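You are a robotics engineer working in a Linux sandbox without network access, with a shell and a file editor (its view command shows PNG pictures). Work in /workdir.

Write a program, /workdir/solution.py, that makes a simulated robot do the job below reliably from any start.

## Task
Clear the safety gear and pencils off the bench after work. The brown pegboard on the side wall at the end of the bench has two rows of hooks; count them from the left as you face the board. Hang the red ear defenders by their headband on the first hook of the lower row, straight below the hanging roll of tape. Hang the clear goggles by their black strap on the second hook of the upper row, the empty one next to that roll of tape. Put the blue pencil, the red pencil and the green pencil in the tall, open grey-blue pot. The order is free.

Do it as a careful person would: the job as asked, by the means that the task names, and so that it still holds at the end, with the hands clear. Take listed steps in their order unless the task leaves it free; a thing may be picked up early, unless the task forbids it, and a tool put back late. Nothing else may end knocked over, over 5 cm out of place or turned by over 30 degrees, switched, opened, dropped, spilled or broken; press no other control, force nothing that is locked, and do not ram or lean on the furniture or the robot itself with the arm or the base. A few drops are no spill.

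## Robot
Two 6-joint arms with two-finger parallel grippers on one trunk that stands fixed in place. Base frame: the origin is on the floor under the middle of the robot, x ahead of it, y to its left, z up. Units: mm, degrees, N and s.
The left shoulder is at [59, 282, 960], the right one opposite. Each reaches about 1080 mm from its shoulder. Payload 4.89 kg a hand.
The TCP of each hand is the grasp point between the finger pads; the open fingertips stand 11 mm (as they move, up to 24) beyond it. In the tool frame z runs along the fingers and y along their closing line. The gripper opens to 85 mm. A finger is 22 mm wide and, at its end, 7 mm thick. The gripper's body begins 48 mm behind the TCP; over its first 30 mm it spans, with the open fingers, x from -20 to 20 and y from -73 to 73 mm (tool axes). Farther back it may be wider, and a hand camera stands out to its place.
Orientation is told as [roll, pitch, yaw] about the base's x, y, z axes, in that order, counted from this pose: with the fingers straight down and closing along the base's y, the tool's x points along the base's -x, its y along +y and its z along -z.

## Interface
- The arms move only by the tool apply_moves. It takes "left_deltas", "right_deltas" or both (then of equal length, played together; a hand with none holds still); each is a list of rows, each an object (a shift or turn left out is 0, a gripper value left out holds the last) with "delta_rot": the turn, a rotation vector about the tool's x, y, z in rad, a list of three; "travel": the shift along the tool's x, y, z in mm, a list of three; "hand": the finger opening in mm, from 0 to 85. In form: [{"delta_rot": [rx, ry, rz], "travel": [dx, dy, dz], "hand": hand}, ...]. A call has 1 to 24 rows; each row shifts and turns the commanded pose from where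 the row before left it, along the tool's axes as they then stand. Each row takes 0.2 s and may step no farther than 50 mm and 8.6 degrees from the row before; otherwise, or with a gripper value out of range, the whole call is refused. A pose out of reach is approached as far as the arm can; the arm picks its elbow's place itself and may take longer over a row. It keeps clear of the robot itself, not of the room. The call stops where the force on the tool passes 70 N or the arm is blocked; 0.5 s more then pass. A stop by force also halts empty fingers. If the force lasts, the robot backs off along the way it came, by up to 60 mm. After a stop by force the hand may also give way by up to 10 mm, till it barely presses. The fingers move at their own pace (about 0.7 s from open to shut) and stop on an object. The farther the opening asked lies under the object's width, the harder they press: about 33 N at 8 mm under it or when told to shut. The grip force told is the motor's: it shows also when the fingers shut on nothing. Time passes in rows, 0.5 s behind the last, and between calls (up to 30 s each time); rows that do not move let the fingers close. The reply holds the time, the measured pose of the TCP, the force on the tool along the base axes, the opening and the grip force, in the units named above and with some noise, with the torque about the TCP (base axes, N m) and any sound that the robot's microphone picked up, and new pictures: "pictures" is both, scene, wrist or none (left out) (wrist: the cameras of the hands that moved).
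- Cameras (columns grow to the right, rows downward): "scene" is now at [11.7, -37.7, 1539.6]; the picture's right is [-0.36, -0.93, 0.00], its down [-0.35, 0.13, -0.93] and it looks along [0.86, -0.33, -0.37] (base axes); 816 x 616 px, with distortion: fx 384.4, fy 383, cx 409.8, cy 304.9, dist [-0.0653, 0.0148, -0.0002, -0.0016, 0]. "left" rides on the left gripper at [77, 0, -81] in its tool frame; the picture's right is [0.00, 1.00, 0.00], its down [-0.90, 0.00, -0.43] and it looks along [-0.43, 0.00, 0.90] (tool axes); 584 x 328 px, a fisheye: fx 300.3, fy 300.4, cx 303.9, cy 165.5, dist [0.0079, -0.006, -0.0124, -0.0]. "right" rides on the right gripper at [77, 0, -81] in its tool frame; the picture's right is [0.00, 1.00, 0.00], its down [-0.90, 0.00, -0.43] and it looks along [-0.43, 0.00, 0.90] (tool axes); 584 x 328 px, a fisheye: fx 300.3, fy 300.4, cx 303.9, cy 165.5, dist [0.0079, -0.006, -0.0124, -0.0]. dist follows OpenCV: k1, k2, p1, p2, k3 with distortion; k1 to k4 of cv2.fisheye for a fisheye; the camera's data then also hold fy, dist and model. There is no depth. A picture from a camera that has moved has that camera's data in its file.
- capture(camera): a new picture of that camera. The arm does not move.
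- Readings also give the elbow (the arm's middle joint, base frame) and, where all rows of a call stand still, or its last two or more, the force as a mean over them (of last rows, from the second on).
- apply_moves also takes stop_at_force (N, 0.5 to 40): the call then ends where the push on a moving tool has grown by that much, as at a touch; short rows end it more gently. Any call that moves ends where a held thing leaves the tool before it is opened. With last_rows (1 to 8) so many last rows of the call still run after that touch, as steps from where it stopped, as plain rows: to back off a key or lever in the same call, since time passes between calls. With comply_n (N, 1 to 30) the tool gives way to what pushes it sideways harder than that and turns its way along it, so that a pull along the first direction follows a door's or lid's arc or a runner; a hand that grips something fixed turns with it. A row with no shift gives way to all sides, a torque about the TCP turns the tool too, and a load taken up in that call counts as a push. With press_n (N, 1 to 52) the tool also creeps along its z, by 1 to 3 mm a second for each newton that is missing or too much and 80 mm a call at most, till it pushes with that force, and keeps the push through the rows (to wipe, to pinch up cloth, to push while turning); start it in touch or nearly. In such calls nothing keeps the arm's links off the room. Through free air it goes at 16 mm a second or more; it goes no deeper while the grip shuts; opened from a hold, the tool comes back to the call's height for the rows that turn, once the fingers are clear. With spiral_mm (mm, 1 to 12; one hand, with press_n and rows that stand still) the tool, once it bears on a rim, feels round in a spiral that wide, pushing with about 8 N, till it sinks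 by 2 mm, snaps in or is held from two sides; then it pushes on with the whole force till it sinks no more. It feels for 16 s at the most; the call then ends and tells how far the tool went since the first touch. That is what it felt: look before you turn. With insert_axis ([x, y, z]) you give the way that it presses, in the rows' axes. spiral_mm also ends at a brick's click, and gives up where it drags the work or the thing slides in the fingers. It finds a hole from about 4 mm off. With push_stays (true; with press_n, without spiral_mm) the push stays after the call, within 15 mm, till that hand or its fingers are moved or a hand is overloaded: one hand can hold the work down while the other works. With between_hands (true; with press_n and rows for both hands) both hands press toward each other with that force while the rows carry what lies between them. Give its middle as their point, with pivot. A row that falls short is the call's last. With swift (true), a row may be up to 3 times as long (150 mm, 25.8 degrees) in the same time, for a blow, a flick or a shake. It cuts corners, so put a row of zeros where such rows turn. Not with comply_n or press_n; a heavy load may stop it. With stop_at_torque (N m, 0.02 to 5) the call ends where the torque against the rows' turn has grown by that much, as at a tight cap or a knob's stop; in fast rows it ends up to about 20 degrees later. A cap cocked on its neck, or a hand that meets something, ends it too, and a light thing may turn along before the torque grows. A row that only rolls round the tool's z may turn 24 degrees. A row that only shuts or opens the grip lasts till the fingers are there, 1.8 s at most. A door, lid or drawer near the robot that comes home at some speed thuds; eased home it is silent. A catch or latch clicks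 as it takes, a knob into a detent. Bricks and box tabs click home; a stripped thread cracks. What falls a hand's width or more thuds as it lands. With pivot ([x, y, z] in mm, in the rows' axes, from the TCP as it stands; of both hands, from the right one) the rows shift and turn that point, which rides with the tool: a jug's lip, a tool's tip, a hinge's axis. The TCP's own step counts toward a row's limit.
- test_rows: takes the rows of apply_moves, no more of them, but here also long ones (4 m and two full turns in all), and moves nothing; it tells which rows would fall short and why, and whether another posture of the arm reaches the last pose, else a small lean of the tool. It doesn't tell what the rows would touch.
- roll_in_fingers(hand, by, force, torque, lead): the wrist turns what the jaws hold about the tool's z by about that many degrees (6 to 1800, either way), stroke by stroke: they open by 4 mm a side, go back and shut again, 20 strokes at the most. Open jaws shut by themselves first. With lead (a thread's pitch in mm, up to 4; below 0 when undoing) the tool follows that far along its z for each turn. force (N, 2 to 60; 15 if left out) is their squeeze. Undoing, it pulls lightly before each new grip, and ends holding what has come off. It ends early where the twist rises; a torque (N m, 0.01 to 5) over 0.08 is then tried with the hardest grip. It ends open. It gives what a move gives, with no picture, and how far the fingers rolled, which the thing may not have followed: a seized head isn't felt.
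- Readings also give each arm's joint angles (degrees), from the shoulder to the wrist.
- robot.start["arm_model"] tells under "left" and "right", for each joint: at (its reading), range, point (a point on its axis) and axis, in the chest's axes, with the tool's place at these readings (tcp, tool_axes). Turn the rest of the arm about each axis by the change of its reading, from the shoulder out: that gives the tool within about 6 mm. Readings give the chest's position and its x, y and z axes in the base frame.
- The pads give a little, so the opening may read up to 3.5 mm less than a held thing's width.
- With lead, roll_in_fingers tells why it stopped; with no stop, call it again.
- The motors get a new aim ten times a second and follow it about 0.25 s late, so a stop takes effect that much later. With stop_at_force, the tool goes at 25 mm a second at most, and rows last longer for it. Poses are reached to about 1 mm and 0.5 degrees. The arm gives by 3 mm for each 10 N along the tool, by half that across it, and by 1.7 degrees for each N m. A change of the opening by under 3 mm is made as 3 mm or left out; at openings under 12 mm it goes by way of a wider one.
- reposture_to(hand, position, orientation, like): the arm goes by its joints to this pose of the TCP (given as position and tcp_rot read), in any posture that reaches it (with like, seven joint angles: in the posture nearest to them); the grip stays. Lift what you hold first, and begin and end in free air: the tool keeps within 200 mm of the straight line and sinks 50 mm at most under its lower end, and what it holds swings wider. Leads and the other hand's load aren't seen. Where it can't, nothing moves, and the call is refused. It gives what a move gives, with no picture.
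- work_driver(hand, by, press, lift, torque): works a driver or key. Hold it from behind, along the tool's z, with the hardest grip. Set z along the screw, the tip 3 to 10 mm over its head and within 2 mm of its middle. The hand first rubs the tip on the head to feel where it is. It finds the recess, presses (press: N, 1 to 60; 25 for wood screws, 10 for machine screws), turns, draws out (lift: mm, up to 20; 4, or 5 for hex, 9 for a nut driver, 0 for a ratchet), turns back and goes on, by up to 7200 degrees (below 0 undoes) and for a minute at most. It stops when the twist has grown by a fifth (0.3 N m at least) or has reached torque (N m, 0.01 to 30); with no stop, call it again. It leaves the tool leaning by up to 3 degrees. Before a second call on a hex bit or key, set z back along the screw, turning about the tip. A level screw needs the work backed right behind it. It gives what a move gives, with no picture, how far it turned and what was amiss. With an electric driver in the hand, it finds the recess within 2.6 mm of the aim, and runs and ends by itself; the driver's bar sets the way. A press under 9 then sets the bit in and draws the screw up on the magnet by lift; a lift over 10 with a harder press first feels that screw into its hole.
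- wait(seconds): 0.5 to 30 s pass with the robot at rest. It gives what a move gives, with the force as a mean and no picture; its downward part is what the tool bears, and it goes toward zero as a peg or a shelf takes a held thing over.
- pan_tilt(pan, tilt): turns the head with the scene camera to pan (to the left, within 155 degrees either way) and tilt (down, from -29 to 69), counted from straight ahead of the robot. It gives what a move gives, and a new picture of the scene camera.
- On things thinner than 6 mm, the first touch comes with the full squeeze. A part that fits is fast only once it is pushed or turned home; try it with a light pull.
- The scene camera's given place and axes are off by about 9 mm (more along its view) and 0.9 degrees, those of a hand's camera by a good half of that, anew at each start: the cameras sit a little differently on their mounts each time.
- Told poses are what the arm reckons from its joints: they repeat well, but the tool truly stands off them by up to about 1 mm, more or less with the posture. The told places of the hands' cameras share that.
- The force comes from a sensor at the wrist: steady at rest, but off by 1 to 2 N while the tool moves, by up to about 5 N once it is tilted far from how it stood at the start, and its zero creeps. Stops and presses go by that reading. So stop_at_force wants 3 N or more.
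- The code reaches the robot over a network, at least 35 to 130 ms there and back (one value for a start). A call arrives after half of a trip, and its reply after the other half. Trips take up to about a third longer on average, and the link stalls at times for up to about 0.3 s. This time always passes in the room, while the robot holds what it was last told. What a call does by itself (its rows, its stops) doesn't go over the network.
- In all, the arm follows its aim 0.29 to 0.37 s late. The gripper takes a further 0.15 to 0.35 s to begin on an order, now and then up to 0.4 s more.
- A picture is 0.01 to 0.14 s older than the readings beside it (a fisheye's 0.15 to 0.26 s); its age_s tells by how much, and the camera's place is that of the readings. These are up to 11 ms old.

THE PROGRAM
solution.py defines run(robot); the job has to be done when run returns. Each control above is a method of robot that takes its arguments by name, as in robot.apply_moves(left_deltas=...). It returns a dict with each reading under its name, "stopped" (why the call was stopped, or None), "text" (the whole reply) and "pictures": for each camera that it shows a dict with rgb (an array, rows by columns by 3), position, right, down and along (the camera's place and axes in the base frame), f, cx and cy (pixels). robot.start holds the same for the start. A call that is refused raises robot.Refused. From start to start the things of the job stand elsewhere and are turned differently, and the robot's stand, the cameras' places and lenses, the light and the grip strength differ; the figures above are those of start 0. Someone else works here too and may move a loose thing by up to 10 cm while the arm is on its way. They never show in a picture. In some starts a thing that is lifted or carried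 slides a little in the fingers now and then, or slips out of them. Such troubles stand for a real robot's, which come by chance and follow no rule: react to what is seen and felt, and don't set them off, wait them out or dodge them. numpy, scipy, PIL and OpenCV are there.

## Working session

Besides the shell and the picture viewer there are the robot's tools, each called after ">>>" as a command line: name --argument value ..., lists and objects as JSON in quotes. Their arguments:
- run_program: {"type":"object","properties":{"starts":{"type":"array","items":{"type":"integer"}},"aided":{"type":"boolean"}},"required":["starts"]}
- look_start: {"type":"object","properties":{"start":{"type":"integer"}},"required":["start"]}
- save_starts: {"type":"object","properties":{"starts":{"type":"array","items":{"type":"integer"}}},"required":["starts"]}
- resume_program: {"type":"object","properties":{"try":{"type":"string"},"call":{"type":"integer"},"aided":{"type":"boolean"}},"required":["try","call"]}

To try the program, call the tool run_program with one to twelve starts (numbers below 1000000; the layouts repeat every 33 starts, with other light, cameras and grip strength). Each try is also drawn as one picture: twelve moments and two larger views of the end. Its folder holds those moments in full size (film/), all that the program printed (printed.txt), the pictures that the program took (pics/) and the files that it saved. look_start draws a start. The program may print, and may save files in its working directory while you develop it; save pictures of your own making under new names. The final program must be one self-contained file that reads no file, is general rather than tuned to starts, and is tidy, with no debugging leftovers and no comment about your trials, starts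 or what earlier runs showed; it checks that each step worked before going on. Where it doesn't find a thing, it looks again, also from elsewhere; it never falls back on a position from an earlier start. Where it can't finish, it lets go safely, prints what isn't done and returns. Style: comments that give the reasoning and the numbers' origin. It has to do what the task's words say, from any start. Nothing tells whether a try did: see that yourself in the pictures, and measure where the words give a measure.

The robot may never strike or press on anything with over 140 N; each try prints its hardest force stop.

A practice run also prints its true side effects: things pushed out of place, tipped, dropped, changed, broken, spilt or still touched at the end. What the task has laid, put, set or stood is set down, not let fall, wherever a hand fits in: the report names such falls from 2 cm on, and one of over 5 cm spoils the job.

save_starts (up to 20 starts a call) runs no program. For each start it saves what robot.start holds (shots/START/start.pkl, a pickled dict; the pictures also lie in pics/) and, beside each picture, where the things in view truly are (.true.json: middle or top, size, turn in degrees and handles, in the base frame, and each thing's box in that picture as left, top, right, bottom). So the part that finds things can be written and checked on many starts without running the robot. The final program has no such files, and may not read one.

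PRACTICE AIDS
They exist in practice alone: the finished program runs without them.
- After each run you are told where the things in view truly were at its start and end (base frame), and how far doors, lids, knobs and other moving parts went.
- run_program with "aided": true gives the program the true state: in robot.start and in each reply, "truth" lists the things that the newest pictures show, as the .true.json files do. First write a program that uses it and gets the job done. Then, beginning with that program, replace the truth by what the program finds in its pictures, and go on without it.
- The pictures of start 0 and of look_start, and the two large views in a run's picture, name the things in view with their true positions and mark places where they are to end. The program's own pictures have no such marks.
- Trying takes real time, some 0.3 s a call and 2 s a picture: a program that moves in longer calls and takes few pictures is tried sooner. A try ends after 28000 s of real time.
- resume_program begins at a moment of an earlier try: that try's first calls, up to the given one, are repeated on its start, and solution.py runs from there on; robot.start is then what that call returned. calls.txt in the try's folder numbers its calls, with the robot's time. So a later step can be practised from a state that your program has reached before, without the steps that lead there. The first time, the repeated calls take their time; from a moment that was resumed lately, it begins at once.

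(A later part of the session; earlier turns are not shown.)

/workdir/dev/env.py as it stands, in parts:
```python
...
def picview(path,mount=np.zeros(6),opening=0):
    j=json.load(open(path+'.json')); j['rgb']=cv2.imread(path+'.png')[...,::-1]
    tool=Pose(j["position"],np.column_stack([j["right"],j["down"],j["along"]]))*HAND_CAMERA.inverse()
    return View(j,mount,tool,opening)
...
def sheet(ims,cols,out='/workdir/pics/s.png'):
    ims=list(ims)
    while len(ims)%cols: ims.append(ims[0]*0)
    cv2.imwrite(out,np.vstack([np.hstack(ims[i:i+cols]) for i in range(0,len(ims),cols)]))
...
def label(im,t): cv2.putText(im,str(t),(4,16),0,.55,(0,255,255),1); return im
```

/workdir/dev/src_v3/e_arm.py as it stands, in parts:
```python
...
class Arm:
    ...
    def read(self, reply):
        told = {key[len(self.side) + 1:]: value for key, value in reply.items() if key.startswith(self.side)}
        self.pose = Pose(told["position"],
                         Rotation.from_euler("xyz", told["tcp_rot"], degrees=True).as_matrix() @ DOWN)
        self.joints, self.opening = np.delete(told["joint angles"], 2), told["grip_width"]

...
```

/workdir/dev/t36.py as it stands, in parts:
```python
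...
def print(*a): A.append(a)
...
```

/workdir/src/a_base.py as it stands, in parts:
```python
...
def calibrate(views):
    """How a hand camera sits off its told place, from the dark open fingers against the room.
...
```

>>> run_program --starts '[99,100,102,109,121,124,125,130,131,123,129,119]' --aided false

```text
start 99: the program ran to its end; ended at 646 s after 220 calls; force stops 0; side effects: none; picture: runs/020_start99/film.png
truly, at the start (base frame, mm): ear defenders middle [750.0, -370.0, 891.0], turned 90.0 degrees; safety goggles middle [809.0, -153.0, 887.0], turned 88.0 degrees; top second tool board hook top [551.0, -778.0, 1656.0], turned -180.0 degrees; worn pencil middle [702.0, 79.0, 854.0], turned -70.0 degrees; blue brush pot middle [846.0, 50.0, 920.0], turned 164.0 degrees; worn pencil middle [699.0, 232.0, 854.0], turned 151.0 degrees; worn pencil middle [817.0, 230.0, 854.0], turned 100.0 degrees; porcelain mill jar middle [750.0, 404.0, 895.0], turned 90.0 degrees
truly, at the end (base frame, mm): ear defenders middle [727.0, -766.0, 1369.0], turned -166.0 degrees; safety goggles middle [552.0, -770.0, 1580.0], turned -178.0 degrees; top second tool board hook top [551.0, -778.0, 1656.0], turned -180.0 degrees; worn pencil middle [848.0, 31.0, 937.0], turned 135.0 degrees; blue brush pot middle [846.0, 50.0, 920.0], turned 164.0 degrees; worn pencil middle [856.0, 53.0, 932.0], turned 122.0 degrees; worn pencil middle [853.0, 37.0, 940.0], turned -49.0 degrees; cross screwdriver middle [245.0, -781.0, 1360.0], turned -132.0 degrees; g clamp middle [479.0, -812.0, 1377.0], turned -9.0 degrees
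truly, parts that move: three roll mill gap dial turns from 0 (shut) to 60 (open) degrees: 0 at the start, 0 to 0 on the way, 0 at the end; front jar roller turns from 0 (shut) to 360 (open) degrees: 0 at the start, 0 to 0 on the way, 0 at the end; jar mill speed dial turns from 0 (shut) to 120 (open) degrees: 0 at the start, 0 to 0 on the way, 0 at the end; feed roller of the mill turns from 0 (shut) to 360 (open) degrees: 0 at the start, 0 to 0 on the way, 0 at the end; three roll mill run switch turns from -7 (shut) to 7 (open) degrees: -7 at the start, -7 to -7 on the way, -7 at the end; roller guard turns from 0 (shut) to 95 (open) degrees: -0 at the start, -0 to -0 on the way, -0 at the end; sieve shaker start button slides from 0 (shut) to 4 (open) mm: -0 at the start, -0 to -0 on the way, -0 at the end; sieve shaker timer dial turns from 0 (shut) to 60 (open) degrees: 0 at the start, 0 to 0 on the way, 0 at the end
All done.

start 100: the program ran to its end; ended at 701 s after 243 calls; force stops 0; side effects: none; picture: runs/020_start100/film.png
truly, at the start (base frame, mm): ear defenders middle [685.0, -391.0, 891.0], turned 14.0 degrees; safety goggles middle [710.0, -180.0, 887.0], turned 90.0 degrees; top second tool board hook top [501.0, -778.0, 1656.0], turned -180.0 degrees; worn pencil middle [630.0, 239.0, 854.0], turned 174.0 degrees; blue brush pot middle [777.0, 17.0, 920.0], turned -107.0 degrees; worn pencil middle [746.0, -69.0, 854.0], turned 179.0 degrees; worn pencil middle [596.0, 34.0, 854.0], turned 77.0 degrees; porcelain mill jar middle [700.0, 404.0, 895.0], turned 90.0 degrees
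truly, at the end (base frame, mm): ear defenders middle [679.0, -770.0, 1368.0], turned -171.0 degrees; safety goggles middle [501.0, -773.0, 1579.0], turned -179.0 degrees; top second tool board hook top [501.0, -778.0, 1656.0], turned -180.0 degrees; worn pencil middle [791.0, 7.0, 938.0], turned 126.0 degrees; blue brush pot middle [777.0, 17.0, 920.0], turned -107.0 degrees; worn pencil middle [779.0, 36.0, 939.0], turned 55.0 degrees; worn pencil middle [780.0, 18.0, 932.0], turned -121.0 degrees; g clamp middle [429.0, -812.0, 1377.0], turned -9.0 degrees
truly, parts that move: three roll mill gap dial turns from 0 (shut) to 60 (open) degrees: 0 at the start, 0 to 0 on the way, 0 at the end; front jar roller turns from 0 (shut) to 360 (open) degrees: 0 at the start, 0 to 0 on the way, 0 at the end; feed roller of the mill turns from 0 (shut) to 360 (open) degrees: 0 at the start, 0 to 0 on the way, 0 at the end; back jar roller turns from 0 (shut) to 360 (open) degrees: 0 at the start, 0 to 0 on the way, 0 at the end; three roll mill run switch turns from -7 (shut) to 7 (open) degrees: -7 at the start, -7 to -7 on the way, -7 at the end; roller guard turns from 0 (shut) to 95 (open) degrees: -0 at the start, -0 to -0 on the way, -0 at the end; middle roller of the mill turns from 0 (shut) to 360 (open) degrees: -0 at the start, -0 to -0 on the way, -0 at the end; sieve shaker start button slides from 0 (shut) to 4 (open) mm: -0 at the start, -0 to -0 on the way, -0 at the end
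blue pencil: the left arm was stopped: stopped in row 8 (left hand): the held thing left the tool; the commanded pose is now the measured one
All done.

start 102: the program ran to its end; ended at 638 s after 221 calls; force stops 0; side effects: none; picture: runs/020_start102/film.png
truly, at the start (base frame, mm): ear defenders middle [700.0, -370.0, 891.0], turned 90.0 degrees; safety goggles middle [710.0, -180.0, 887.0], turned 90.0 degrees; top second tool board hook top [501.0, -778.0, 1656.0], turned -180.0 degrees; worn pencil middle [629.0, 166.0, 854.0], turned 87.0 degrees; blue brush pot middle [798.0, -27.0, 920.0], turned -169.0 degrees; worn pencil middle [686.0, 131.0, 854.0], turned 73.0 degrees; worn pencil middle [749.0, 160.0, 854.0], turned 86.0 degrees; porcelain mill jar middle [700.0, 404.0, 895.0], turned 90.0 degrees
truly, at the end (base frame, mm): ear defenders middle [677.0, -769.0, 1369.0], turned -165.0 degrees; safety goggles middle [502.0, -774.0, 1579.0], turned -175.0 degrees; top second tool board hook top [501.0, -778.0, 1656.0], turned -180.0 degrees; worn pencil middle [803.0, -26.0, 931.0], turned 136.0 degrees; blue brush pot middle [798.0, -27.0, 920.0], turned -169.0 degrees; worn pencil middle [799.0, -46.0, 937.0], turned 151.0 degrees; worn pencil middle [803.0, -39.0, 940.0], turned -37.0 degrees; g clamp middle [429.0, -812.0, 1377.0], turned -9.0 degrees; cross screwdriver middle [195.0, -781.0, 1360.0], turned -132.0 degrees
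truly, parts that move: three roll mill gap dial turns from 0 (shut) to 60 (open) degrees: 0 at the start, 0 to 0 on the way, 0 at the end; front jar roller turns from 0 (shut) to 360 (open) degrees: 0 at the start, 0 to 0 on the way, 0 at the end; feed roller of the mill turns from 0 (shut) to 360 (open) degrees: 0 at the start, 0 to 0 on the way, 0 at the end; back jar roller turns from 0 (shut) to 360 (open) degrees: 0 at the start, 0 to 0 on the way, 0 at the end; three roll mill run switch turns from -7 (shut) to 7 (open) degrees: -7 at the start, -7 to -7 on the way, -7 at the end; roller guard turns from 0 (shut) to 95 (open) degrees: -0 at the start, -0 to -0 on the way, -0 at the end; middle roller of the mill turns from 0 (shut) to 360 (open) degrees: -0 at the start, -0 to -0 on the way, -0 at the end; sieve shaker start button slides from 0 (shut) to 4 (open) mm: -0 at the start, -0 to -0 on the way, -0 at the end
All done.

start 109: the program ran to its end; ended at 699 s after 244 calls; force stops 0; side effects: none; picture: runs/020_start109/film.png
truly, at the start (base frame, mm): ear defenders middle [750.0, -370.0, 891.0], turned 90.0 degrees; safety goggles middle [808.0, -187.0, 887.0], turned -80.0 degrees; top second tool board hook top [551.0, -778.0, 1656.0], turned -180.0 degrees; worn pencil middle [638.0, 97.0, 854.0], turned -83.0 degrees; blue brush pot middle [840.0, 29.0, 920.0], turned -73.0 degrees; worn pencil middle [704.0, 24.0, 854.0], turned -98.0 degrees; worn pencil middle [825.0, 202.0, 854.0], turned -126.0 degrees; porcelain mill jar middle [750.0, 404.0, 895.0], turned 90.0 degrees
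truly, at the end (base frame, mm): ear defenders middle [730.0, -770.0, 1368.0], turned -170.0 degrees; safety goggles middle [549.0, -774.0, 1579.0], turned -172.0 degrees; top second tool board hook top [551.0, -778.0, 1656.0], turned -180.0 degrees; worn pencil middle [847.0, 31.0, 932.0], turned 127.0 degrees; blue brush pot middle [840.0, 29.0, 920.0], turned -73.0 degrees; worn pencil middle [833.0, 17.0, 932.0], turned 141.0 degrees; worn pencil middle [841.0, 22.0, 937.0], turned -45.0 degrees; g clamp middle [479.0, -812.0, 1377.0], turned -9.0 degrees
truly, parts that move: three roll mill gap dial turns from 0 (shut) to 60 (open) degrees: 0 at the start, 0 to 0 on the way, 0 at the end; front jar roller turns from 0 (shut) to 360 (open) degrees: 0 at the start, 0 to 0 on the way, 0 at the end; feed roller of the mill turns from 0 (shut) to 360 (open) degrees: 0 at the start, 0 to 0 on the way, 0 at the end; three roll mill run switch turns from -7 (shut) to 7 (open) degrees: -7 at the start, -7 to -7 on the way, -7 at the end; roller guard turns from 0 (shut) to 95 (open) degrees: -0 at the start, -0 to -0 on the way, -0 at the end; sieve shaker start button slides from 0 (shut) to 4 (open) mm: -0 at the start, -0 to -0 on the way, -0 at the end; sieve shaker timer dial turns from 0 (shut) to 60 (open) degrees: 0 at the start, 0 to 0 on the way, 0 at the end; shaker deck slides from -4 (shut) to 4 (open) mm: 0 at the start, 0 to 0 on the way, 0 at the end
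ear defenders: not where it was last seen
All done.

start 121: the program ran to its end; ended at 732 s after 263 calls; force stops 0; side effects: none; picture: runs/020_start121/film.png
truly, at the start (base frame, mm): ear defenders middle [700.0, -370.0, 891.0], turned 90.0 degrees; safety goggles middle [695.0, -166.0, 887.0], turned 96.0 degrees; top second tool board hook top [501.0, -778.0, 1656.0], turned -180.0 degrees; worn pencil middle [620.0, 50.0, 854.0], turned 90.0 degrees; blue brush pot middle [764.0, 32.0, 920.0], turned -89.0 degrees; worn pencil middle [683.0, 178.0, 854.0], turned -65.0 degrees; worn pencil middle [762.0, 224.0, 854.0], turned -98.0 degrees; porcelain mill jar middle [700.0, 404.0, 895.0], turned 90.0 degrees
truly, at the end (base frame, mm): ear defenders middle [677.0, -770.0, 1369.0], turned -166.0 degrees; safety goggles middle [501.0, -767.0, 1580.0], turned -175.0 degrees; top second tool board hook top [501.0, -778.0, 1656.0], turned -180.0 degrees; worn pencil middle [771.0, 30.0, 932.0], turned -131.0 degrees; blue brush pot middle [764.0, 32.0, 920.0], turned -89.0 degrees; worn pencil middle [781.0, 25.0, 939.0], turned -56.0 degrees; worn pencil middle [762.0, 17.0, 938.0], turned -65.0 degrees; g clamp middle [429.0, -812.0, 1377.0], turned -9.0 degrees
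truly, parts that move: three roll mill gap dial turns from 0 (shut) to 60 (open) degrees: 0 at the start, 0 to 0 on the way, 0 at the end; front jar roller turns from 0 (shut) to 360 (open) degrees: 0 at the start, 0 to 0 on the way, 0 at the end; jar mill speed dial turns from 0 (shut) to 120 (open) degrees: 0 at the start, 0 to 0 on the way, 0 at the end; feed roller of the mill turns from 0 (shut) to 360 (open) degrees: 0 at the start, 0 to 0 on the way, 0 at the end; back jar roller turns from 0 (shut) to 360 (open) degrees: 0 at the start, 0 to 0 on the way, 0 at the end; three roll mill run switch turns from -7 (shut) to 7 (open) degrees: -7 at the start, -7 to -7 on the way, -7 at the end; roller guard turns from 0 (shut) to 95 (open) degrees: -0 at the start, -0 to -0 on the way, -0 at the end; middle roller of the mill turns from 0 (shut) to 360 (open) degrees: -0 at the start, -0 to -0 on the way, -0 at the end
goggles: the right arm was stopped: stopped in row 13 (right hand): the held thing left the tool; the commanded pose is now the measured one
red pencil: a finger has come down on something at the red pencil
All done.

start 124: the program ran to its end; ended at 723 s after 246 calls; force stops 0; side effects: none; picture: runs/020_start124/film.png
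truly, at the start (base frame, mm): ear defenders middle [750.0, -370.0, 891.0], turned 90.0 degrees; safety goggles middle [820.0, -194.0, 887.0], turned 92.0 degrees; top second tool board hook top [551.0, -778.0, 1656.0], turned -180.0 degrees; worn pencil middle [649.0, -80.0, 854.0], turned 99.0 degrees; blue brush pot middle [849.0, 38.0, 920.0], turned -178.0 degrees; worn pencil middle [720.0, 50.0, 854.0], turned 90.0 degrees; worn pencil middle [754.0, 77.0, 854.0], turned -97.0 degrees; porcelain mill jar middle [750.0, 404.0, 895.0], turned 90.0 degrees
truly, at the end (base frame, mm): ear defenders middle [730.0, -767.0, 1368.0], turned -171.0 degrees; safety goggles middle [552.0, -777.0, 1579.0], turned -179.0 degrees; top second tool board hook top [551.0, -778.0, 1656.0], turned -180.0 degrees; worn pencil middle [858.0, 32.0, 932.0], turned -137.0 degrees; blue brush pot middle [849.0, 38.0, 920.0], turned -178.0 degrees; worn pencil middle [852.0, 38.0, 932.0], turned -137.0 degrees; worn pencil middle [846.0, 54.0, 935.0], turned 31.0 degrees; cross screwdriver middle [245.0, -781.0, 1360.0], turned -132.0 degrees; g clamp middle [479.0, -812.0, 1377.0], turned -9.0 degrees
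truly, parts that move: three roll mill gap dial turns from 0 (shut) to 60 (open) degrees: 0 at the start, 0 to 0 on the way, 0 at the end; front jar roller turns from 0 (shut) to 360 (open) degrees: 0 at the start, 0 to 0 on the way, 0 at the end; feed roller of the mill turns from 0 (shut) to 360 (open) degrees: 0 at the start, 0 to 0 on the way, 0 at the end; three roll mill run switch turns from -7 (shut) to 7 (open) degrees: -7 at the start, -7 to -7 on the way, -7 at the end; roller guard turns from 0 (shut) to 95 (open) degrees: -0 at the start, -0 to -0 on the way, -0 at the end; sieve shaker start button slides from 0 (shut) to 4 (open) mm: -0 at the start, -0 to -0 on the way, -0 at the end; sieve shaker timer dial turns from 0 (shut) to 60 (open) degrees: 0 at the start, 0 to 0 on the way, 0 at the end; shaker deck slides from -4 (shut) to 4 (open) mm: 0 at the start, 0 to 0 on the way, 0 at the end
green pencil: the grip has missed the green pencil
All done.

start 125: the program ran to its end; ended at 628 s after 219 calls; force stops 0; side effects: none; picture: runs/020_start125/film.png
truly, at the start (base frame, mm): ear defenders middle [720.0, -384.0, 891.0], turned -1.0 degrees; safety goggles middle [710.0, -180.0, 887.0], turned 90.0 degrees; top second tool board hook top [501.0, -778.0, 1656.0], turned -180.0 degrees; worn pencil middle [643.0, 20.0, 854.0], turned -91.0 degrees; blue brush pot middle [771.0, -17.0, 920.0], turned 0.0 degrees; worn pencil middle [654.0, 215.0, 854.0], turned 91.0 degrees; worn pencil middle [743.0, 216.0, 854.0], turned 115.0 degrees; porcelain mill jar middle [700.0, 404.0, 895.0], turned 90.0 degrees
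truly, at the end (base frame, mm): ear defenders middle [680.0, -769.0, 1368.0], turned -173.0 degrees; safety goggles middle [503.0, -774.0, 1580.0], turned 179.0 degrees; top second tool board hook top [501.0, -778.0, 1656.0], turned -180.0 degrees; worn pencil middle [761.0, -37.0, 934.0], turned 144.0 degrees; blue brush pot middle [771.0, -17.0, 920.0], turned 0.0 degrees; worn pencil middle [773.0, -19.0, 931.0], turned 132.0 degrees; worn pencil middle [773.0, -33.0, 939.0], turned -41.0 degrees; g clamp middle [429.0, -812.0, 1377.0], turned -9.0 degrees
truly, parts that move: three roll mill gap dial turns from 0 (shut) to 60 (open) degrees: 0 at the start, 0 to 0 on the way, 0 at the end; front jar roller turns from 0 (shut) to 360 (open) degrees: 0 at the start, 0 to 0 on the way, 0 at the end; feed roller of the mill turns from 0 (shut) to 360 (open) degrees: 0 at the start, 0 to 0 on the way, 0 at the end; back jar roller turns from 0 (shut) to 360 (open) degrees: 0 at the start, 0 to 0 on the way, 0 at the end; three roll mill run switch turns from -7 (shut) to 7 (open) degrees: -7 at the start, -7 to -7 on the way, -7 at the end; roller guard turns from 0 (shut) to 95 (open) degrees: -0 at the start, -0 to -0 on the way, -0 at the end; middle roller of the mill turns from 0 (shut) to 360 (open) degrees: -0 at the start, -0 to -0 on the way, -0 at the end; sieve shaker start button slides from 0 (shut) to 4 (open) mm: -0 at the start, -0 to -0 on the way, -0 at the end
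All done.

start 130: the program ran to its end; ended at 2866 s after 1241 calls; force stops 0; side effects: none; picture: runs/020_start130/film.png
truly, at the start (base frame, mm): ear defenders middle [722.0, -394.0, 891.0], turned -178.0 degrees; safety goggles middle [662.0, -159.0, 887.0], turned 86.0 degrees; top second tool board hook top [500.0, -778.0, 1656.0], turned -180.0 degrees; worn pencil middle [617.0, 233.0, 854.0], turned -103.0 degrees; blue brush pot middle [801.0, 7.0, 920.0], turned -101.0 degrees; worn pencil middle [608.0, 18.0, 854.0], turned -125.0 degrees; worn pencil middle [715.0, 181.0, 854.0], turned 108.0 degrees; porcelain mill jar middle [700.0, 404.0, 895.0], turned 90.0 degrees
truly, at the end (base frame, mm): ear defenders middle [680.0, -768.0, 1368.0], turned -171.0 degrees; safety goggles middle [503.0, -770.0, 1580.0], turned 179.0 degrees; top second tool board hook top [500.0, -778.0, 1656.0], turned -180.0 degrees; worn pencil middle [1114.0, 448.0, 854.0], turned 166.0 degrees; blue brush pot middle [801.0, 7.0, 920.0], turned -101.0 degrees; worn pencil middle [609.0, 15.0, 854.0], turned -123.0 degrees; worn pencil middle [726.0, 182.0, 854.0], turned 111.0 degrees; g clamp middle [429.0, -812.0, 1377.0], turned -9.0 degrees
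truly, parts that move: three roll mill gap dial turns from 0 (shut) to 60 (open) degrees: 0 at the start, 0 to 0 on the way, 0 at the end; front jar roller turns from 0 (shut) to 360 (open) degrees: 0 at the start, 0 to 0 on the way, 0 at the end; feed roller of the mill turns from 0 (shut) to 360 (open) degrees: 0 at the start, 0 to 0 on the way, 0 at the end; back jar roller turns from 0 (shut) to 360 (open) degrees: 0 at the start, 0 to 0 on the way, 0 at the end; three roll mill run switch turns from -7 (shut) to 7 (open) degrees: -7 at the start, -7 to -7 on the way, -7 at the end; roller guard turns from 0 (shut) to 95 (open) degrees: -0 at the start, -0 to -0 on the way, -0 at the end; middle roller of the mill turns from 0 (shut) to 360 (open) degrees: -0 at the start, -0 to -0 on the way, -0 at the end; sieve shaker start button slides from 0 (shut) to 4 (open) mm: -0 at the start, -0 to -0 on the way, -0 at the end
red pencil: the pot is not seen
red pencil: the pot is not seen
red pencil: the pot cannot be found
red pencil: the pot cannot be found
red pencil: the pot cannot be found
green pencil: the pot is not seen
green pencil: the pot is not seen
green pencil: the pot cannot be found
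green pencil: the pot cannot be found
green pencil: no clear way into the pot
blue pencil: the left arm was stopped: stopped in row 8 (left hand): the held thing left the tool; the commanded pose is now the measured one
blue pencil: the left arm was stopped: stopped in row 14 (left hand): the held thing left the tool; the commanded pose is now the measured one
blue pencil: not found
red pencil: no clear way into the pot
red pencil: the pot is not seen
red pencil: the pot cannot be found
red pencil: the pot cannot be found
red pencil: the pot is not seen
green pencil: the pot cannot be found
green pencil: the left arm was stopped: stopped in row 7 (left hand): the held thing left the tool; the commanded pose is now the measured one
green pencil: the pot is not seen
green pencil: the pot cannot be found
green pencil: the pot cannot be found
Not done: blue pencil, red pencil, green pencil

start 131: the program ran to its end; ended at 710 s after 243 calls; force stops 0; side effects: none; picture: runs/020_start131/film.png
truly, at the start (base frame, mm): ear defenders middle [700.0, -370.0, 891.0], turned 90.0 degrees; safety goggles middle [710.0, -180.0, 887.0], turned 90.0 degrees; top second tool board hook top [501.0, -778.0, 1656.0], turned -180.0 degrees; worn pencil middle [605.0, 16.0, 854.0], turned 71.0 degrees; blue brush pot middle [762.0, 20.0, 920.0], turned -37.0 degrees; worn pencil middle [670.0, 50.0, 854.0], turned 90.0 degrees; worn pencil middle [665.0, 278.0, 854.0], turned 153.0 degrees; porcelain mill jar middle [700.0, 404.0, 895.0], turned 90.0 degrees
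truly, at the end (base frame, mm): safety goggles middle [499.0, -773.0, 1579.0], turned -172.0 degrees; top second tool board hook top [501.0, -778.0, 1656.0], turned -180.0 degrees; worn pencil middle [768.0, 20.0, 932.0], turned -117.0 degrees; blue brush pot middle [762.0, 20.0, 920.0], turned -37.0 degrees; worn pencil middle [757.0, 26.0, 932.0], turned -122.0 degrees; worn pencil middle [776.0, 23.0, 933.0], turned 112.0 degrees; g clamp middle [429.0, -812.0, 1377.0], turned -9.0 degrees
truly, parts that move: three roll mill gap dial turns from 0 (shut) to 60 (open) degrees: 0 at the start, 0 to 0 on the way, 0 at the end; front jar roller turns from 0 (shut) to 360 (open) degrees: 0 at the start, 0 to 0 on the way, 0 at the end; feed roller of the mill turns from 0 (shut) to 360 (open) degrees: 0 at the start, 0 to 0 on the way, 0 at the end; back jar roller turns from 0 (shut) to 360 (open) degrees: 0 at the start, 0 to 0 on the way, 0 at the end; three roll mill run switch turns from -7 (shut) to 7 (open) degrees: -7 at the start, -7 to -7 on the way, -7 at the end; roller guard turns from 0 (shut) to 95 (open) degrees: -0 at the start, -0 to -0 on the way, -0 at the end; middle roller of the mill turns from 0 (shut) to 360 (open) degrees: -0 at the start, -0 to -0 on the way, -0 at the end; sieve shaker start button slides from 0 (shut) to 4 (open) mm: -0 at the start, -0 to -0 on the way, -0 at the end
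red pencil: the grip has missed the red pencil
All done.

start 123: the program ran to its end; ended at 715 s after 244 calls; force stops 0; side effects: none; picture: runs/020_start123/film.png
truly, at the start (base frame, mm): ear defenders middle [700.0, -370.0, 891.0], turned 90.0 degrees; safety goggles middle [691.0, -177.0, 887.0], turned -34.0 degrees; top second tool board hook top [501.0, -778.0, 1656.0], turned -180.0 degrees; worn pencil middle [649.0, 54.0, 854.0], turned -108.0 degrees; blue brush pot middle [759.0, 52.0, 920.0], turned 91.0 degrees; worn pencil middle [615.0, 232.0, 854.0], turned 57.0 degrees; worn pencil middle [761.0, 237.0, 854.0], turned -35.0 degrees; porcelain mill jar middle [700.0, 404.0, 895.0], turned 90.0 degrees
truly, at the end (base frame, mm): ear defenders middle [676.0, -770.0, 1369.0], turned -167.0 degrees; safety goggles middle [502.0, -771.0, 1580.0], turned 177.0 degrees; top second tool board hook top [501.0, -778.0, 1656.0], turned -180.0 degrees; worn pencil middle [768.0, 65.0, 938.0], turned 69.0 degrees; blue brush pot middle [759.0, 52.0, 920.0], turned 91.0 degrees; worn pencil middle [777.0, 47.0, 937.0], turned 121.0 degrees; worn pencil middle [762.0, 35.0, 939.0], turned -60.0 degrees; g clamp middle [429.0, -812.0, 1377.0], turned -9.0 degrees
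truly, parts that move: three roll mill gap dial turns from 0 (shut) to 60 (open) degrees: 0 at the start, 0 to 0 on the way, 0 at the end; front jar roller turns from 0 (shut) to 360 (open) degrees: 0 at the start, 0 to 0 on the way, 0 at the end; jar mill speed dial turns from 0 (shut) to 120 (open) degrees: 0 at the start, 0 to 0 on the way, 0 at the end; feed roller of the mill turns from 0 (shut) to 360 (open) degrees: 0 at the start, 0 to 0 on the way, 0 at the end; back jar roller turns from 0 (shut) to 360 (open) degrees: 0 at the start, 0 to 0 on the way, 0 at the end; three roll mill run switch turns from -7 (shut) to 7 (open) degrees: -7 at the start, -7 to -7 on the way, -7 at the end; roller guard turns from 0 (shut) to 95 (open) degrees: -0 at the start, -0 to -0 on the way, -0 at the end; middle roller of the mill turns from 0 (shut) to 360 (open) degrees: -0 at the start, -0 to -0 on the way, -0 at the end
green pencil: the left arm was stopped: stopped in row 11 (left hand): the held thing left the tool; the commanded pose is now the measured one
All done.

start 129: the program ran to its end; ended at 756 s after 268 calls; force stops 0; side effects: none; picture: runs/020_start129/film.png
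truly, at the start (base frame, mm): ear defenders middle [700.0, -470.0, 891.0], turned 90.0 degrees; bottom left tool board hook top [678.0, -878.0, 1453.0], turned -180.0 degrees; safety goggles middle [710.0, -280.0, 887.0], turned 90.0 degrees; top second tool board hook top [501.0, -878.0, 1656.0], turned -180.0 degrees; worn pencil middle [729.0, 136.0, 854.0], turned -105.0 degrees; blue brush pot middle [780.0, -109.0, 920.0], turned 18.0 degrees; worn pencil middle [621.0, 20.0, 854.0], turned -81.0 degrees; worn pencil middle [812.0, 216.0, 854.0], turned -78.0 degrees; porcelain mill jar middle [700.0, 304.0, 895.0], turned 90.0 degrees; open ended tube middle [679.0, 430.0, 862.0], turned 0.0 degrees
truly, at the end (base frame, mm): ear defenders middle [679.0, -865.0, 1369.0], turned -173.0 degrees; safety goggles middle [500.0, -870.0, 1579.0], turned -178.0 degrees; top second tool board hook top [501.0, -878.0, 1656.0], turned -180.0 degrees; worn pencil middle [783.0, -127.0, 938.0], turned -41.0 degrees; blue brush pot middle [780.0, -109.0, 920.0], turned 18.0 degrees; worn pencil middle [791.0, -103.0, 932.0], turned 132.0 degrees; worn pencil middle [788.0, -116.0, 936.0], turned -44.0 degrees
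truly, parts that move: jar mill speed dial turns from 0 (shut) to 120 (open) degrees: 0 at the start, 0 to 0 on the way, 0 at the end; front jar roller turns from 0 (shut) to 360 (open) degrees: 0 at the start, 0 to 0 on the way, 0 at the end; three roll mill gap dial turns from 0 (shut) to 60 (open) degrees: 0 at the start, 0 to 0 on the way, 0 at the end; back jar roller turns from 0 (shut) to 360 (open) degrees: 0 at the start, 0 to 0 on the way, 0 at the end; sieve shaker start button slides from 0 (shut) to 4 (open) mm: -0 at the start, -0 to -0 on the way, -0 at the end; feed roller of the mill turns from 0 (shut) to 360 (open) degrees: 0 at the start, 0 to 0 on the way, 0 at the end; roller guard turns from 0 (shut) to 95 (open) degrees: -0 at the start, -0 to -0 on the way, -0 at the end; sieve shaker timer dial turns from 0 (shut) to 60 (open) degrees: 0 at the start, 0 to 0 on the way, 0 at the end
green pencil: the grip has missed the green pencil
All done.

start 119: the program ran to its end; ended at 752 s after 257 calls; force stops 0; side effects: none; picture: runs/020_start119/film.png
truly, at the start (base frame, mm): ear defenders middle [700.0, -370.0, 891.0], turned 90.0 degrees; safety goggles middle [736.0, -181.0, 887.0], turned -98.0 degrees; top second tool board hook top [501.0, -778.0, 1656.0], turned -180.0 degrees; worn pencil middle [597.0, 39.0, 854.0], turned 91.0 degrees; blue brush pot middle [780.0, 0.0, 920.0], turned 90.0 degrees; worn pencil middle [733.0, 131.0, 854.0], turned 131.0 degrees; worn pencil middle [819.0, 208.0, 854.0], turned 96.0 degrees; porcelain mill jar middle [700.0, 404.0, 895.0], turned 90.0 degrees
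truly, at the end (base frame, mm): ear defenders middle [677.0, -768.0, 1369.0], turned -172.0 degrees; safety goggles middle [502.0, -769.0, 1579.0], turned 177.0 degrees; top second tool board hook top [501.0, -778.0, 1656.0], turned -180.0 degrees; worn pencil middle [784.0, -1.0, 931.0], turned -140.0 degrees; blue brush pot middle [780.0, 0.0, 920.0], turned 90.0 degrees; worn pencil middle [775.0, -15.0, 935.0], turned -43.0 degrees; worn pencil middle [777.0, -5.0, 936.0], turned -49.0 degrees; g clamp middle [429.0, -812.0, 1377.0], turned -9.0 degrees
truly, parts that move: three roll mill gap dial turns from 0 (shut) to 60 (open) degrees: 0 at the start, 0 to 0 on the way, 0 at the end; front jar roller turns from 0 (shut) to 360 (open) degrees: 0 at the start, 0 to 0 on the way, 0 at the end; feed roller of the mill turns from 0 (shut) to 360 (open) degrees: 0 at the start, 0 to 0 on the way, 0 at the end; back jar roller turns from 0 (shut) to 360 (open) degrees: 0 at the start, 0 to 0 on the way, 0 at the end; three roll mill run switch turns from -7 (shut) to 7 (open) degrees: -7 at the start, -7 to -7 on the way, -7 at the end; roller guard turns from 0 (shut) to 95 (open) degrees: -0 at the start, -0 to -0 on the way, -0 at the end; middle roller of the mill turns from 0 (shut) to 360 (open) degrees: -0 at the start, -0 to -0 on the way, -0 at the end; sieve shaker start button slides from 0 (shut) to 4 (open) mm: -0 at the start, -0 to -0 on the way, -0 at the end
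ear defenders: not where it was last seen
All done.
```

View /workdir/runs/020_start130/film.png

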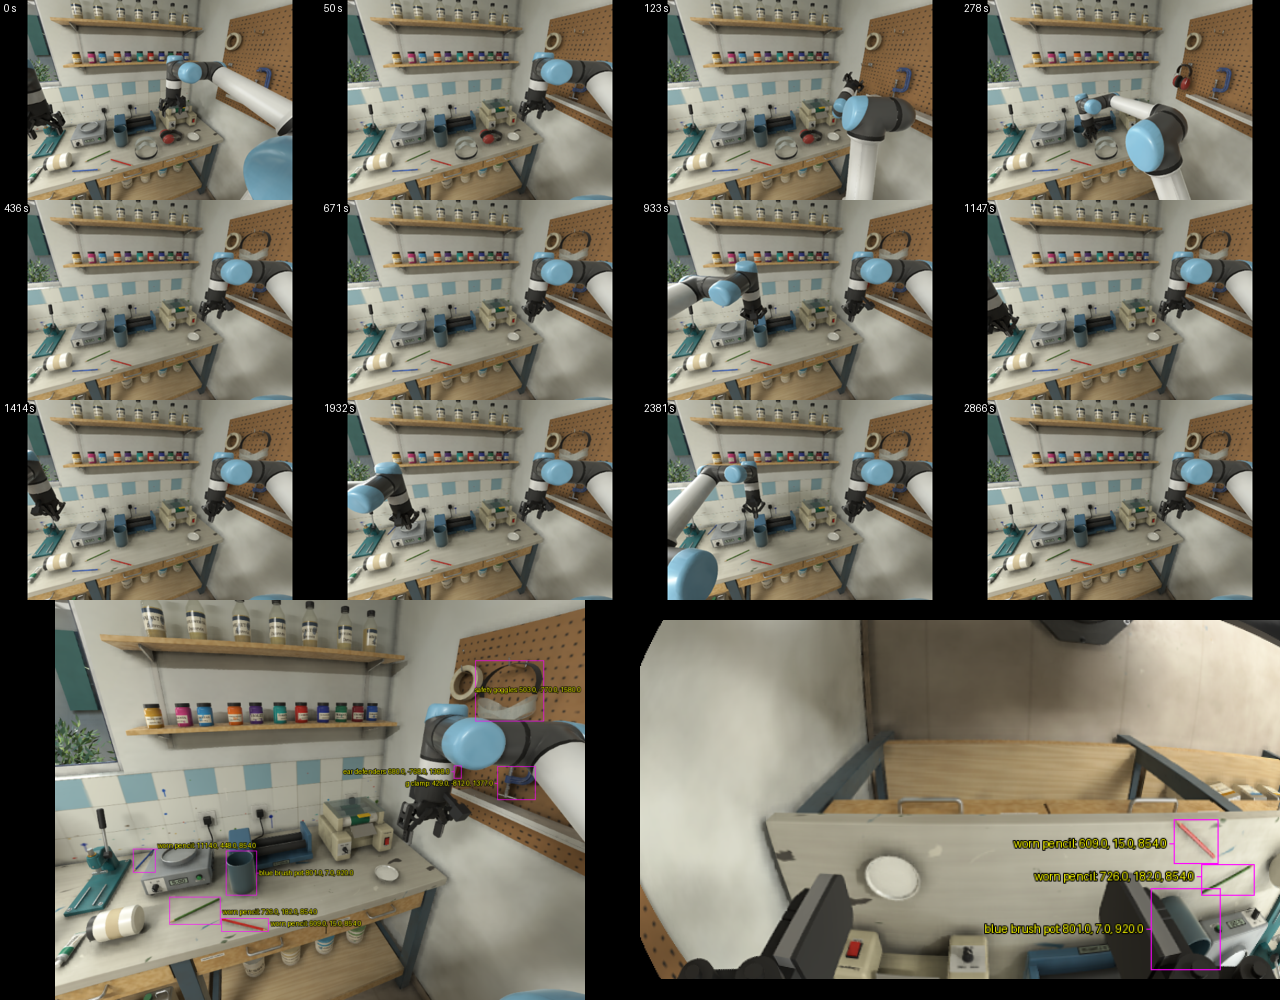

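View /workdir/runs/020_start131/film.png

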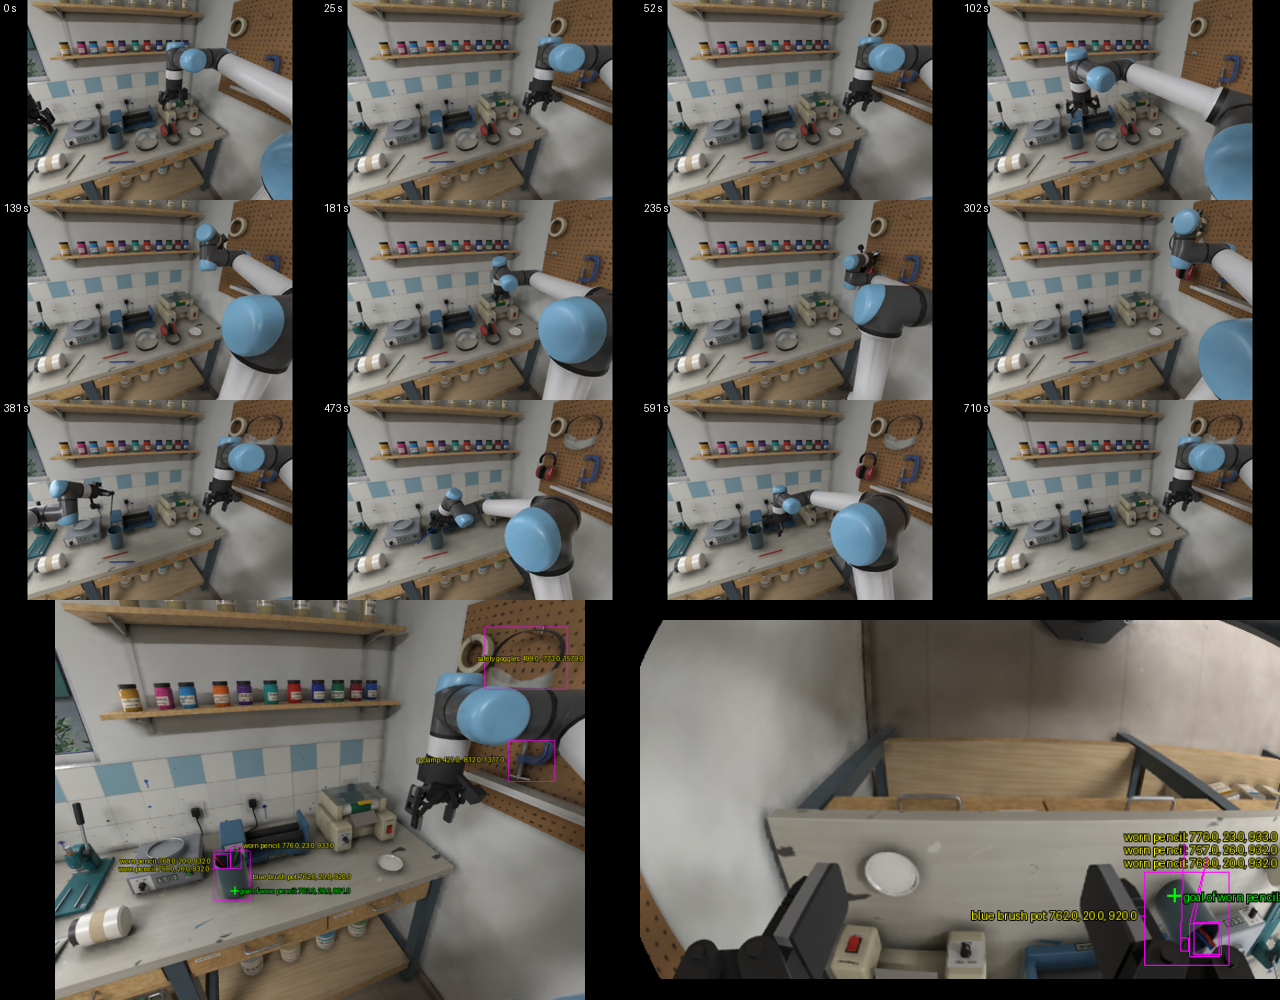

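```bash
cd /workdir && ls runs/020_start130 && ls runs/020_start130/pics | head -150 | tr '\n' ' ' && cat dev/env.py && head -5 runs/020_start130/calls.txt | cut -c1-300
```

```text
calls.txt
film
film.png
pics
printed.txt
solution.py
000_left.json 000_left.png 000_right.json 000_right.png 000_scene.json 000_scene.png 002_right.json 002_right.png 005_right.json 005_right.png 007_left.json 007_left.png 010_left.json 010_left.png 016_left.json 016_left.png 018_left.json 018_left.png 021_left.json 021_left.png 023_left.json 023_left.png 026_left.json 026_left.png 028_left.json 028_left.png 031_left.json 031_left.png 036_right.json 036_right.png 039_right.json 039_right.png 042_right.json 042_right.png 044_right.json 044_right.png 047_right.json 047_right.png 049_right.json 049_right.png 053_right.json 053_right.png 056_right.json 056_right.png 059_right.json 059_right.png 061_right.json 061_right.png 064_right.json 064_right.png 067_right.json 067_right.png 069_right.json 069_right.png 072_right.json 072_right.png 074_right.json 074_right.png 078_right.json 078_right.png 080_right.json 080_right.png 084_right.json 084_right.png 091_right.json 091_right.png 093_right.json 093_right.png 099_right.json 099_right.png 1002_left.json 1002_left.png 1004_left.json 1004_left.png 1006_left.json 1006_left.png 1008_left.json 1008_left.png 1010_left.json 1010_left.png 1012_left.json 1012_left.png 1014_left.json 1014_left.png 1016_left.json 1016_left.png 1018_left.json 1018_left.png 1020_left.json 1020_left.png 1022_left.json 1022_left.png 1025_left.json 1025_left.png 1027_left.json 1027_left.png 1047_left.json 1047_left.png 1049_left.json 1049_left.png 1051_left.json 1051_left.png 1053_left.json 1053_left.png 1055_left.json 1055_left.png 1057_left.json 1057_left.png 1059_left.json 1059_left.png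 1061_left.json 1061_left.png 1063_left.json 1063_left.png 1065_left.json 1065_left.png 1067_left.json 1067_left.png 1071_right.json 1071_right.png 1073_right.json 1073_right.png 1075_right.json 1075_right.png 1077_right.json 1077_right.png 1079_right.json 1079_right.png 107_right.json 107_right.png 1081_right.json 1081_right.png 1084_left.json 1084_left.png 1086_left.json 1086_left.png 1088_left.json 1088_left.png 1090_left.json 1090_left.png 1093_left.json 1093_left.png 1097_right.json 1097_right.png 1099_right.json 1099_right.png 1101_right.json 1101_right.png 1103_right.json 1103_right.png import glob,pickle,json,time,sys
for f in sorted(glob.glob('/workdir/src/*.py')): exec(compile(open(f).read(),f,'exec'))
def tool_of(r,side): return Pose(r[side+'_position'],Rotation.from_euler('xyz',r[side+'_tcp_rot'],degrees=True).as_matrix()@DOWN)
def mkview(r,side,mount=np.zeros(6)):
    if side=='scene': return View(r['pictures'][side])
    return View(r['pictures'][side],mount,tool_of(r,side),r[side+'_grip_width'])
def truth(s):
    T={}
    for c in ['scene','left','right']:
        for t in json.load(open(f'/workdir/shots/{s%33}/pics/000_{c}.true.json'))['things']: T[(t['name'],tuple(t.get('centre',t.get('top'))))]=t
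    return list(T.values())
def dataset(path):
    D=pickle.load(open(path+'/data.pkl','rb')); M={}
    for side,k in(('right','calR'),('left','calL')): M[side]=calibrate([mkview(r,side) for r in D[k]])
    V={}
    for k,rs in D.items():
        side=list(rs[0]['pictures'])[0]; V[k]=[mkview(r,side,M.get(side)) for r in rs]
    return V,M
def drawcloud(P,k=1.):
    P=P[np.argsort(P[:,2])]; im=np.zeros((int(620*k),int(1400*k),3),np.uint8); col=cv2.applyColorMap(np.clip((P[:,2]-845)*1.2,0,255).astype(np.uint8),cv2.COLORMAP_TURBO)[:,0]
    u=((650-P[:,1])*k).astype(int); v=((1130-P[:,0])*k).astype(int); ok=(u>=0)&(v>=0)&(u<im.shape[1]-1)&(v<im.shape[0]-1)
    for a in(0,1):
        for b in(0,1): im[v[ok]+a,u[ok]+b]=col[ok]
    return im
def picview(path,mount=np.zeros(6),opening=0):
    j=json.load(open(path+'.json')); j['rgb']=cv2.imread(path+'.png')[...,::-1]
    tool=Pose(j["position"],np.column_stack([j["right"],j["down"],j["along"]]))*HAND_CAMERA.inverse()
    return View(j,mount,tool,opening)
def overlay(v,pts,k=1.5,col=(0,255,0),im=None):
    if im is None: im=cv2.resize(v.rgb[...,::-1].astype(np.uint8),None,fx=k,fy=k,interpolation=cv2.INTER_CUBIC)
    for p in v.project(np.reshape(pts,(-1,3))): cv2.circle(im,tuple(((p+.5)*k-.5).round().astype(int).tolist()),1,col,-1)
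    return im
def sheet(ims,cols,out='/workdir/pics/s.png'):
    ims=list(ims)
    while len(ims)%cols: ims.append(ims[0]*0)
    cv2.imwrite(out,np.vstack([np.hstack(ims[i:i+cols]) for i in range(0,len(ims),cols)]))
_R={}
def recs(run):
    if run not in _R:
        R=pickle.load(open(f'/workdir/runs/{run}/rec.pkl','rb')); pics=sorted(p[:-4] for p in glob.glob(f'/workdir/runs/{run}/pics/*.png') if '/000_' not in p)
        pics.sort(key=lambda p:int(p.split('/')[-1].split('_')[0]))
        for n,p in zip([n for n in R if 'view' in R[n]],pics): R[n]['pic']=p
        _R[run]=R
    return _R[run]
def looks(run,within=''): return [n for n,r in recs(run).items() if 'view' in r and within in ' '.join(r['stack'])]
def recview(run,n):
    r=recs(run)[n]; side,mount,p,Rm,op=r['view']; path=r['pic']; assert path.endswith(side)
    j=json.load(open(path+'.json')); j['rgb']=cv2.imread(path+'.png')[...,::-1]
    return View(j,mount,Pose(p,Rm),op)
def label(im,t): cv2.putText(im,str(t),(4,16),0,.55,(0,255,255),1); return im
1 3.3 s apply_moves
2 4.2 s apply_moves
3 6.5 s apply_moves
4 7.3 s apply_moves
5 10.7 s apply_moves
```

```bash
cd /workdir && ls runs/020_start130/pics/*.png | sed 's/.*\///' | sort -n | tr '\n' ' ' | cut -c1-2200; cat > dev/t40.py <<'EOF'
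exec(open('/workdir/dev/env.py').read())
run='/workdir/runs/020_start130/pics/'
names=sorted([p.split('/')[-1][:-4] for p in glob.glob(run+'*.png')],key=lambda s:int(s.split('_')[0]))
M={'right':calibrate([picview(run+n,opening=85) for n in ('002_right','005_right')]),'left':calibrate([picview(run+n,opening=85) for n in ('007_left','010_left')])}
print(M)
ims=[]
sel=[n for n in names if 14<int(n.split('_')[0])<32 or 120<int(n.split('_')[0])<150]
for n in sel:
    v=picview(run+n,M[n.split('_')[1]],85)
    ims.append(label(cv2.resize(v.rgb[...,::-1].astype(np.uint8),None,fx=.75,fy=.75),n))
sheet(ims,4)
EOF
python dev/t40.py
```

```text
000_left.png 000_right.png 000_scene.png 002_right.png 005_right.png 007_left.png 010_left.png 016_left.png 018_left.png 021_left.png 023_left.png 026_left.png 028_left.png 031_left.png 036_right.png 039_right.png 042_right.png 044_right.png 047_right.png 049_right.png 053_right.png 056_right.png 059_right.png 061_right.png 064_right.png 067_right.png 069_right.png 072_right.png 074_right.png 078_right.png 080_right.png 084_right.png 091_right.png 093_right.png 099_right.png 107_right.png 110_right.png 112_right.png 124_right.png 129_right.png 131_right.png 137_right.png 141_right.png 144_right.png 146_right.png 156_right.png 162_left.png 164_left.png 185_left.png 187_left.png 189_left.png 191_left.png 194_left.png 196_left.png 198_left.png 200_left.png 202_left.png 204_left.png 206_left.png 210_left.png 212_left.png 232_left.png 234_left.png 236_left.png 238_left.png 240_left.png 242_left.png 245_left.png 247_left.png 249_left.png 251_left.png 253_left.png 257_right.png 260_right.png 262_right.png 264_right.png 266_right.png 268_right.png 271_left.png 273_left.png 276_left.png 278_left.png 280_left.png 284_right.png 286_right.png 288_right.png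 290_right.png 293_right.png 299_left.png 301_left.png 303_left.png 305_left.png 308_left.png 310_left.png 312_left.png 314_left.png 316_left.png 318_left.png 320_left.png 323_right.png 325_right.png 328_right.png 330_right.png 332_right.png 334_right.png 337_left.png 339_left.png 341_left.png 343_left.png 345_left.png 350_right.png 352_right.png 354_right.png 356_right.png 358_right.png 364_left.png 367_left.png 369_left.png 371_left.png 373_left.png 375_left.png 377_left.png 379_left.png 381_left.png 383_left.png 385_left.png 389_right.png 391_right.png 393_right.png 395_right.png 397_right.png 399_right.png 402_left.png 404_left.png 406_left.png 408_left.png 410_left.png 415_right.png 417_right.png 419_right.png 421_right.png 423_right.png 428_left.png 430_left.png 432_left.png 434_left.png 436_left.png 439_left.png 441_left.png 445_left.png 447_left.png 470_left.png 472_left.png 474_left.png 476_left.png 478_left.png 481_left.png 483_left.png 485_left.png 487_left.png 489_left.png 491_left.png 495_left.png 497_left.png
{'right': array([-0.91731632, -2.19558112, 15.29162412,  0.        ,  0.        ,
        0.07956816]), 'left': array([-3.91619309,  0.73877989, -0.24049136,  0.        ,  0.        ,
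       -0.5919346 ])}
```

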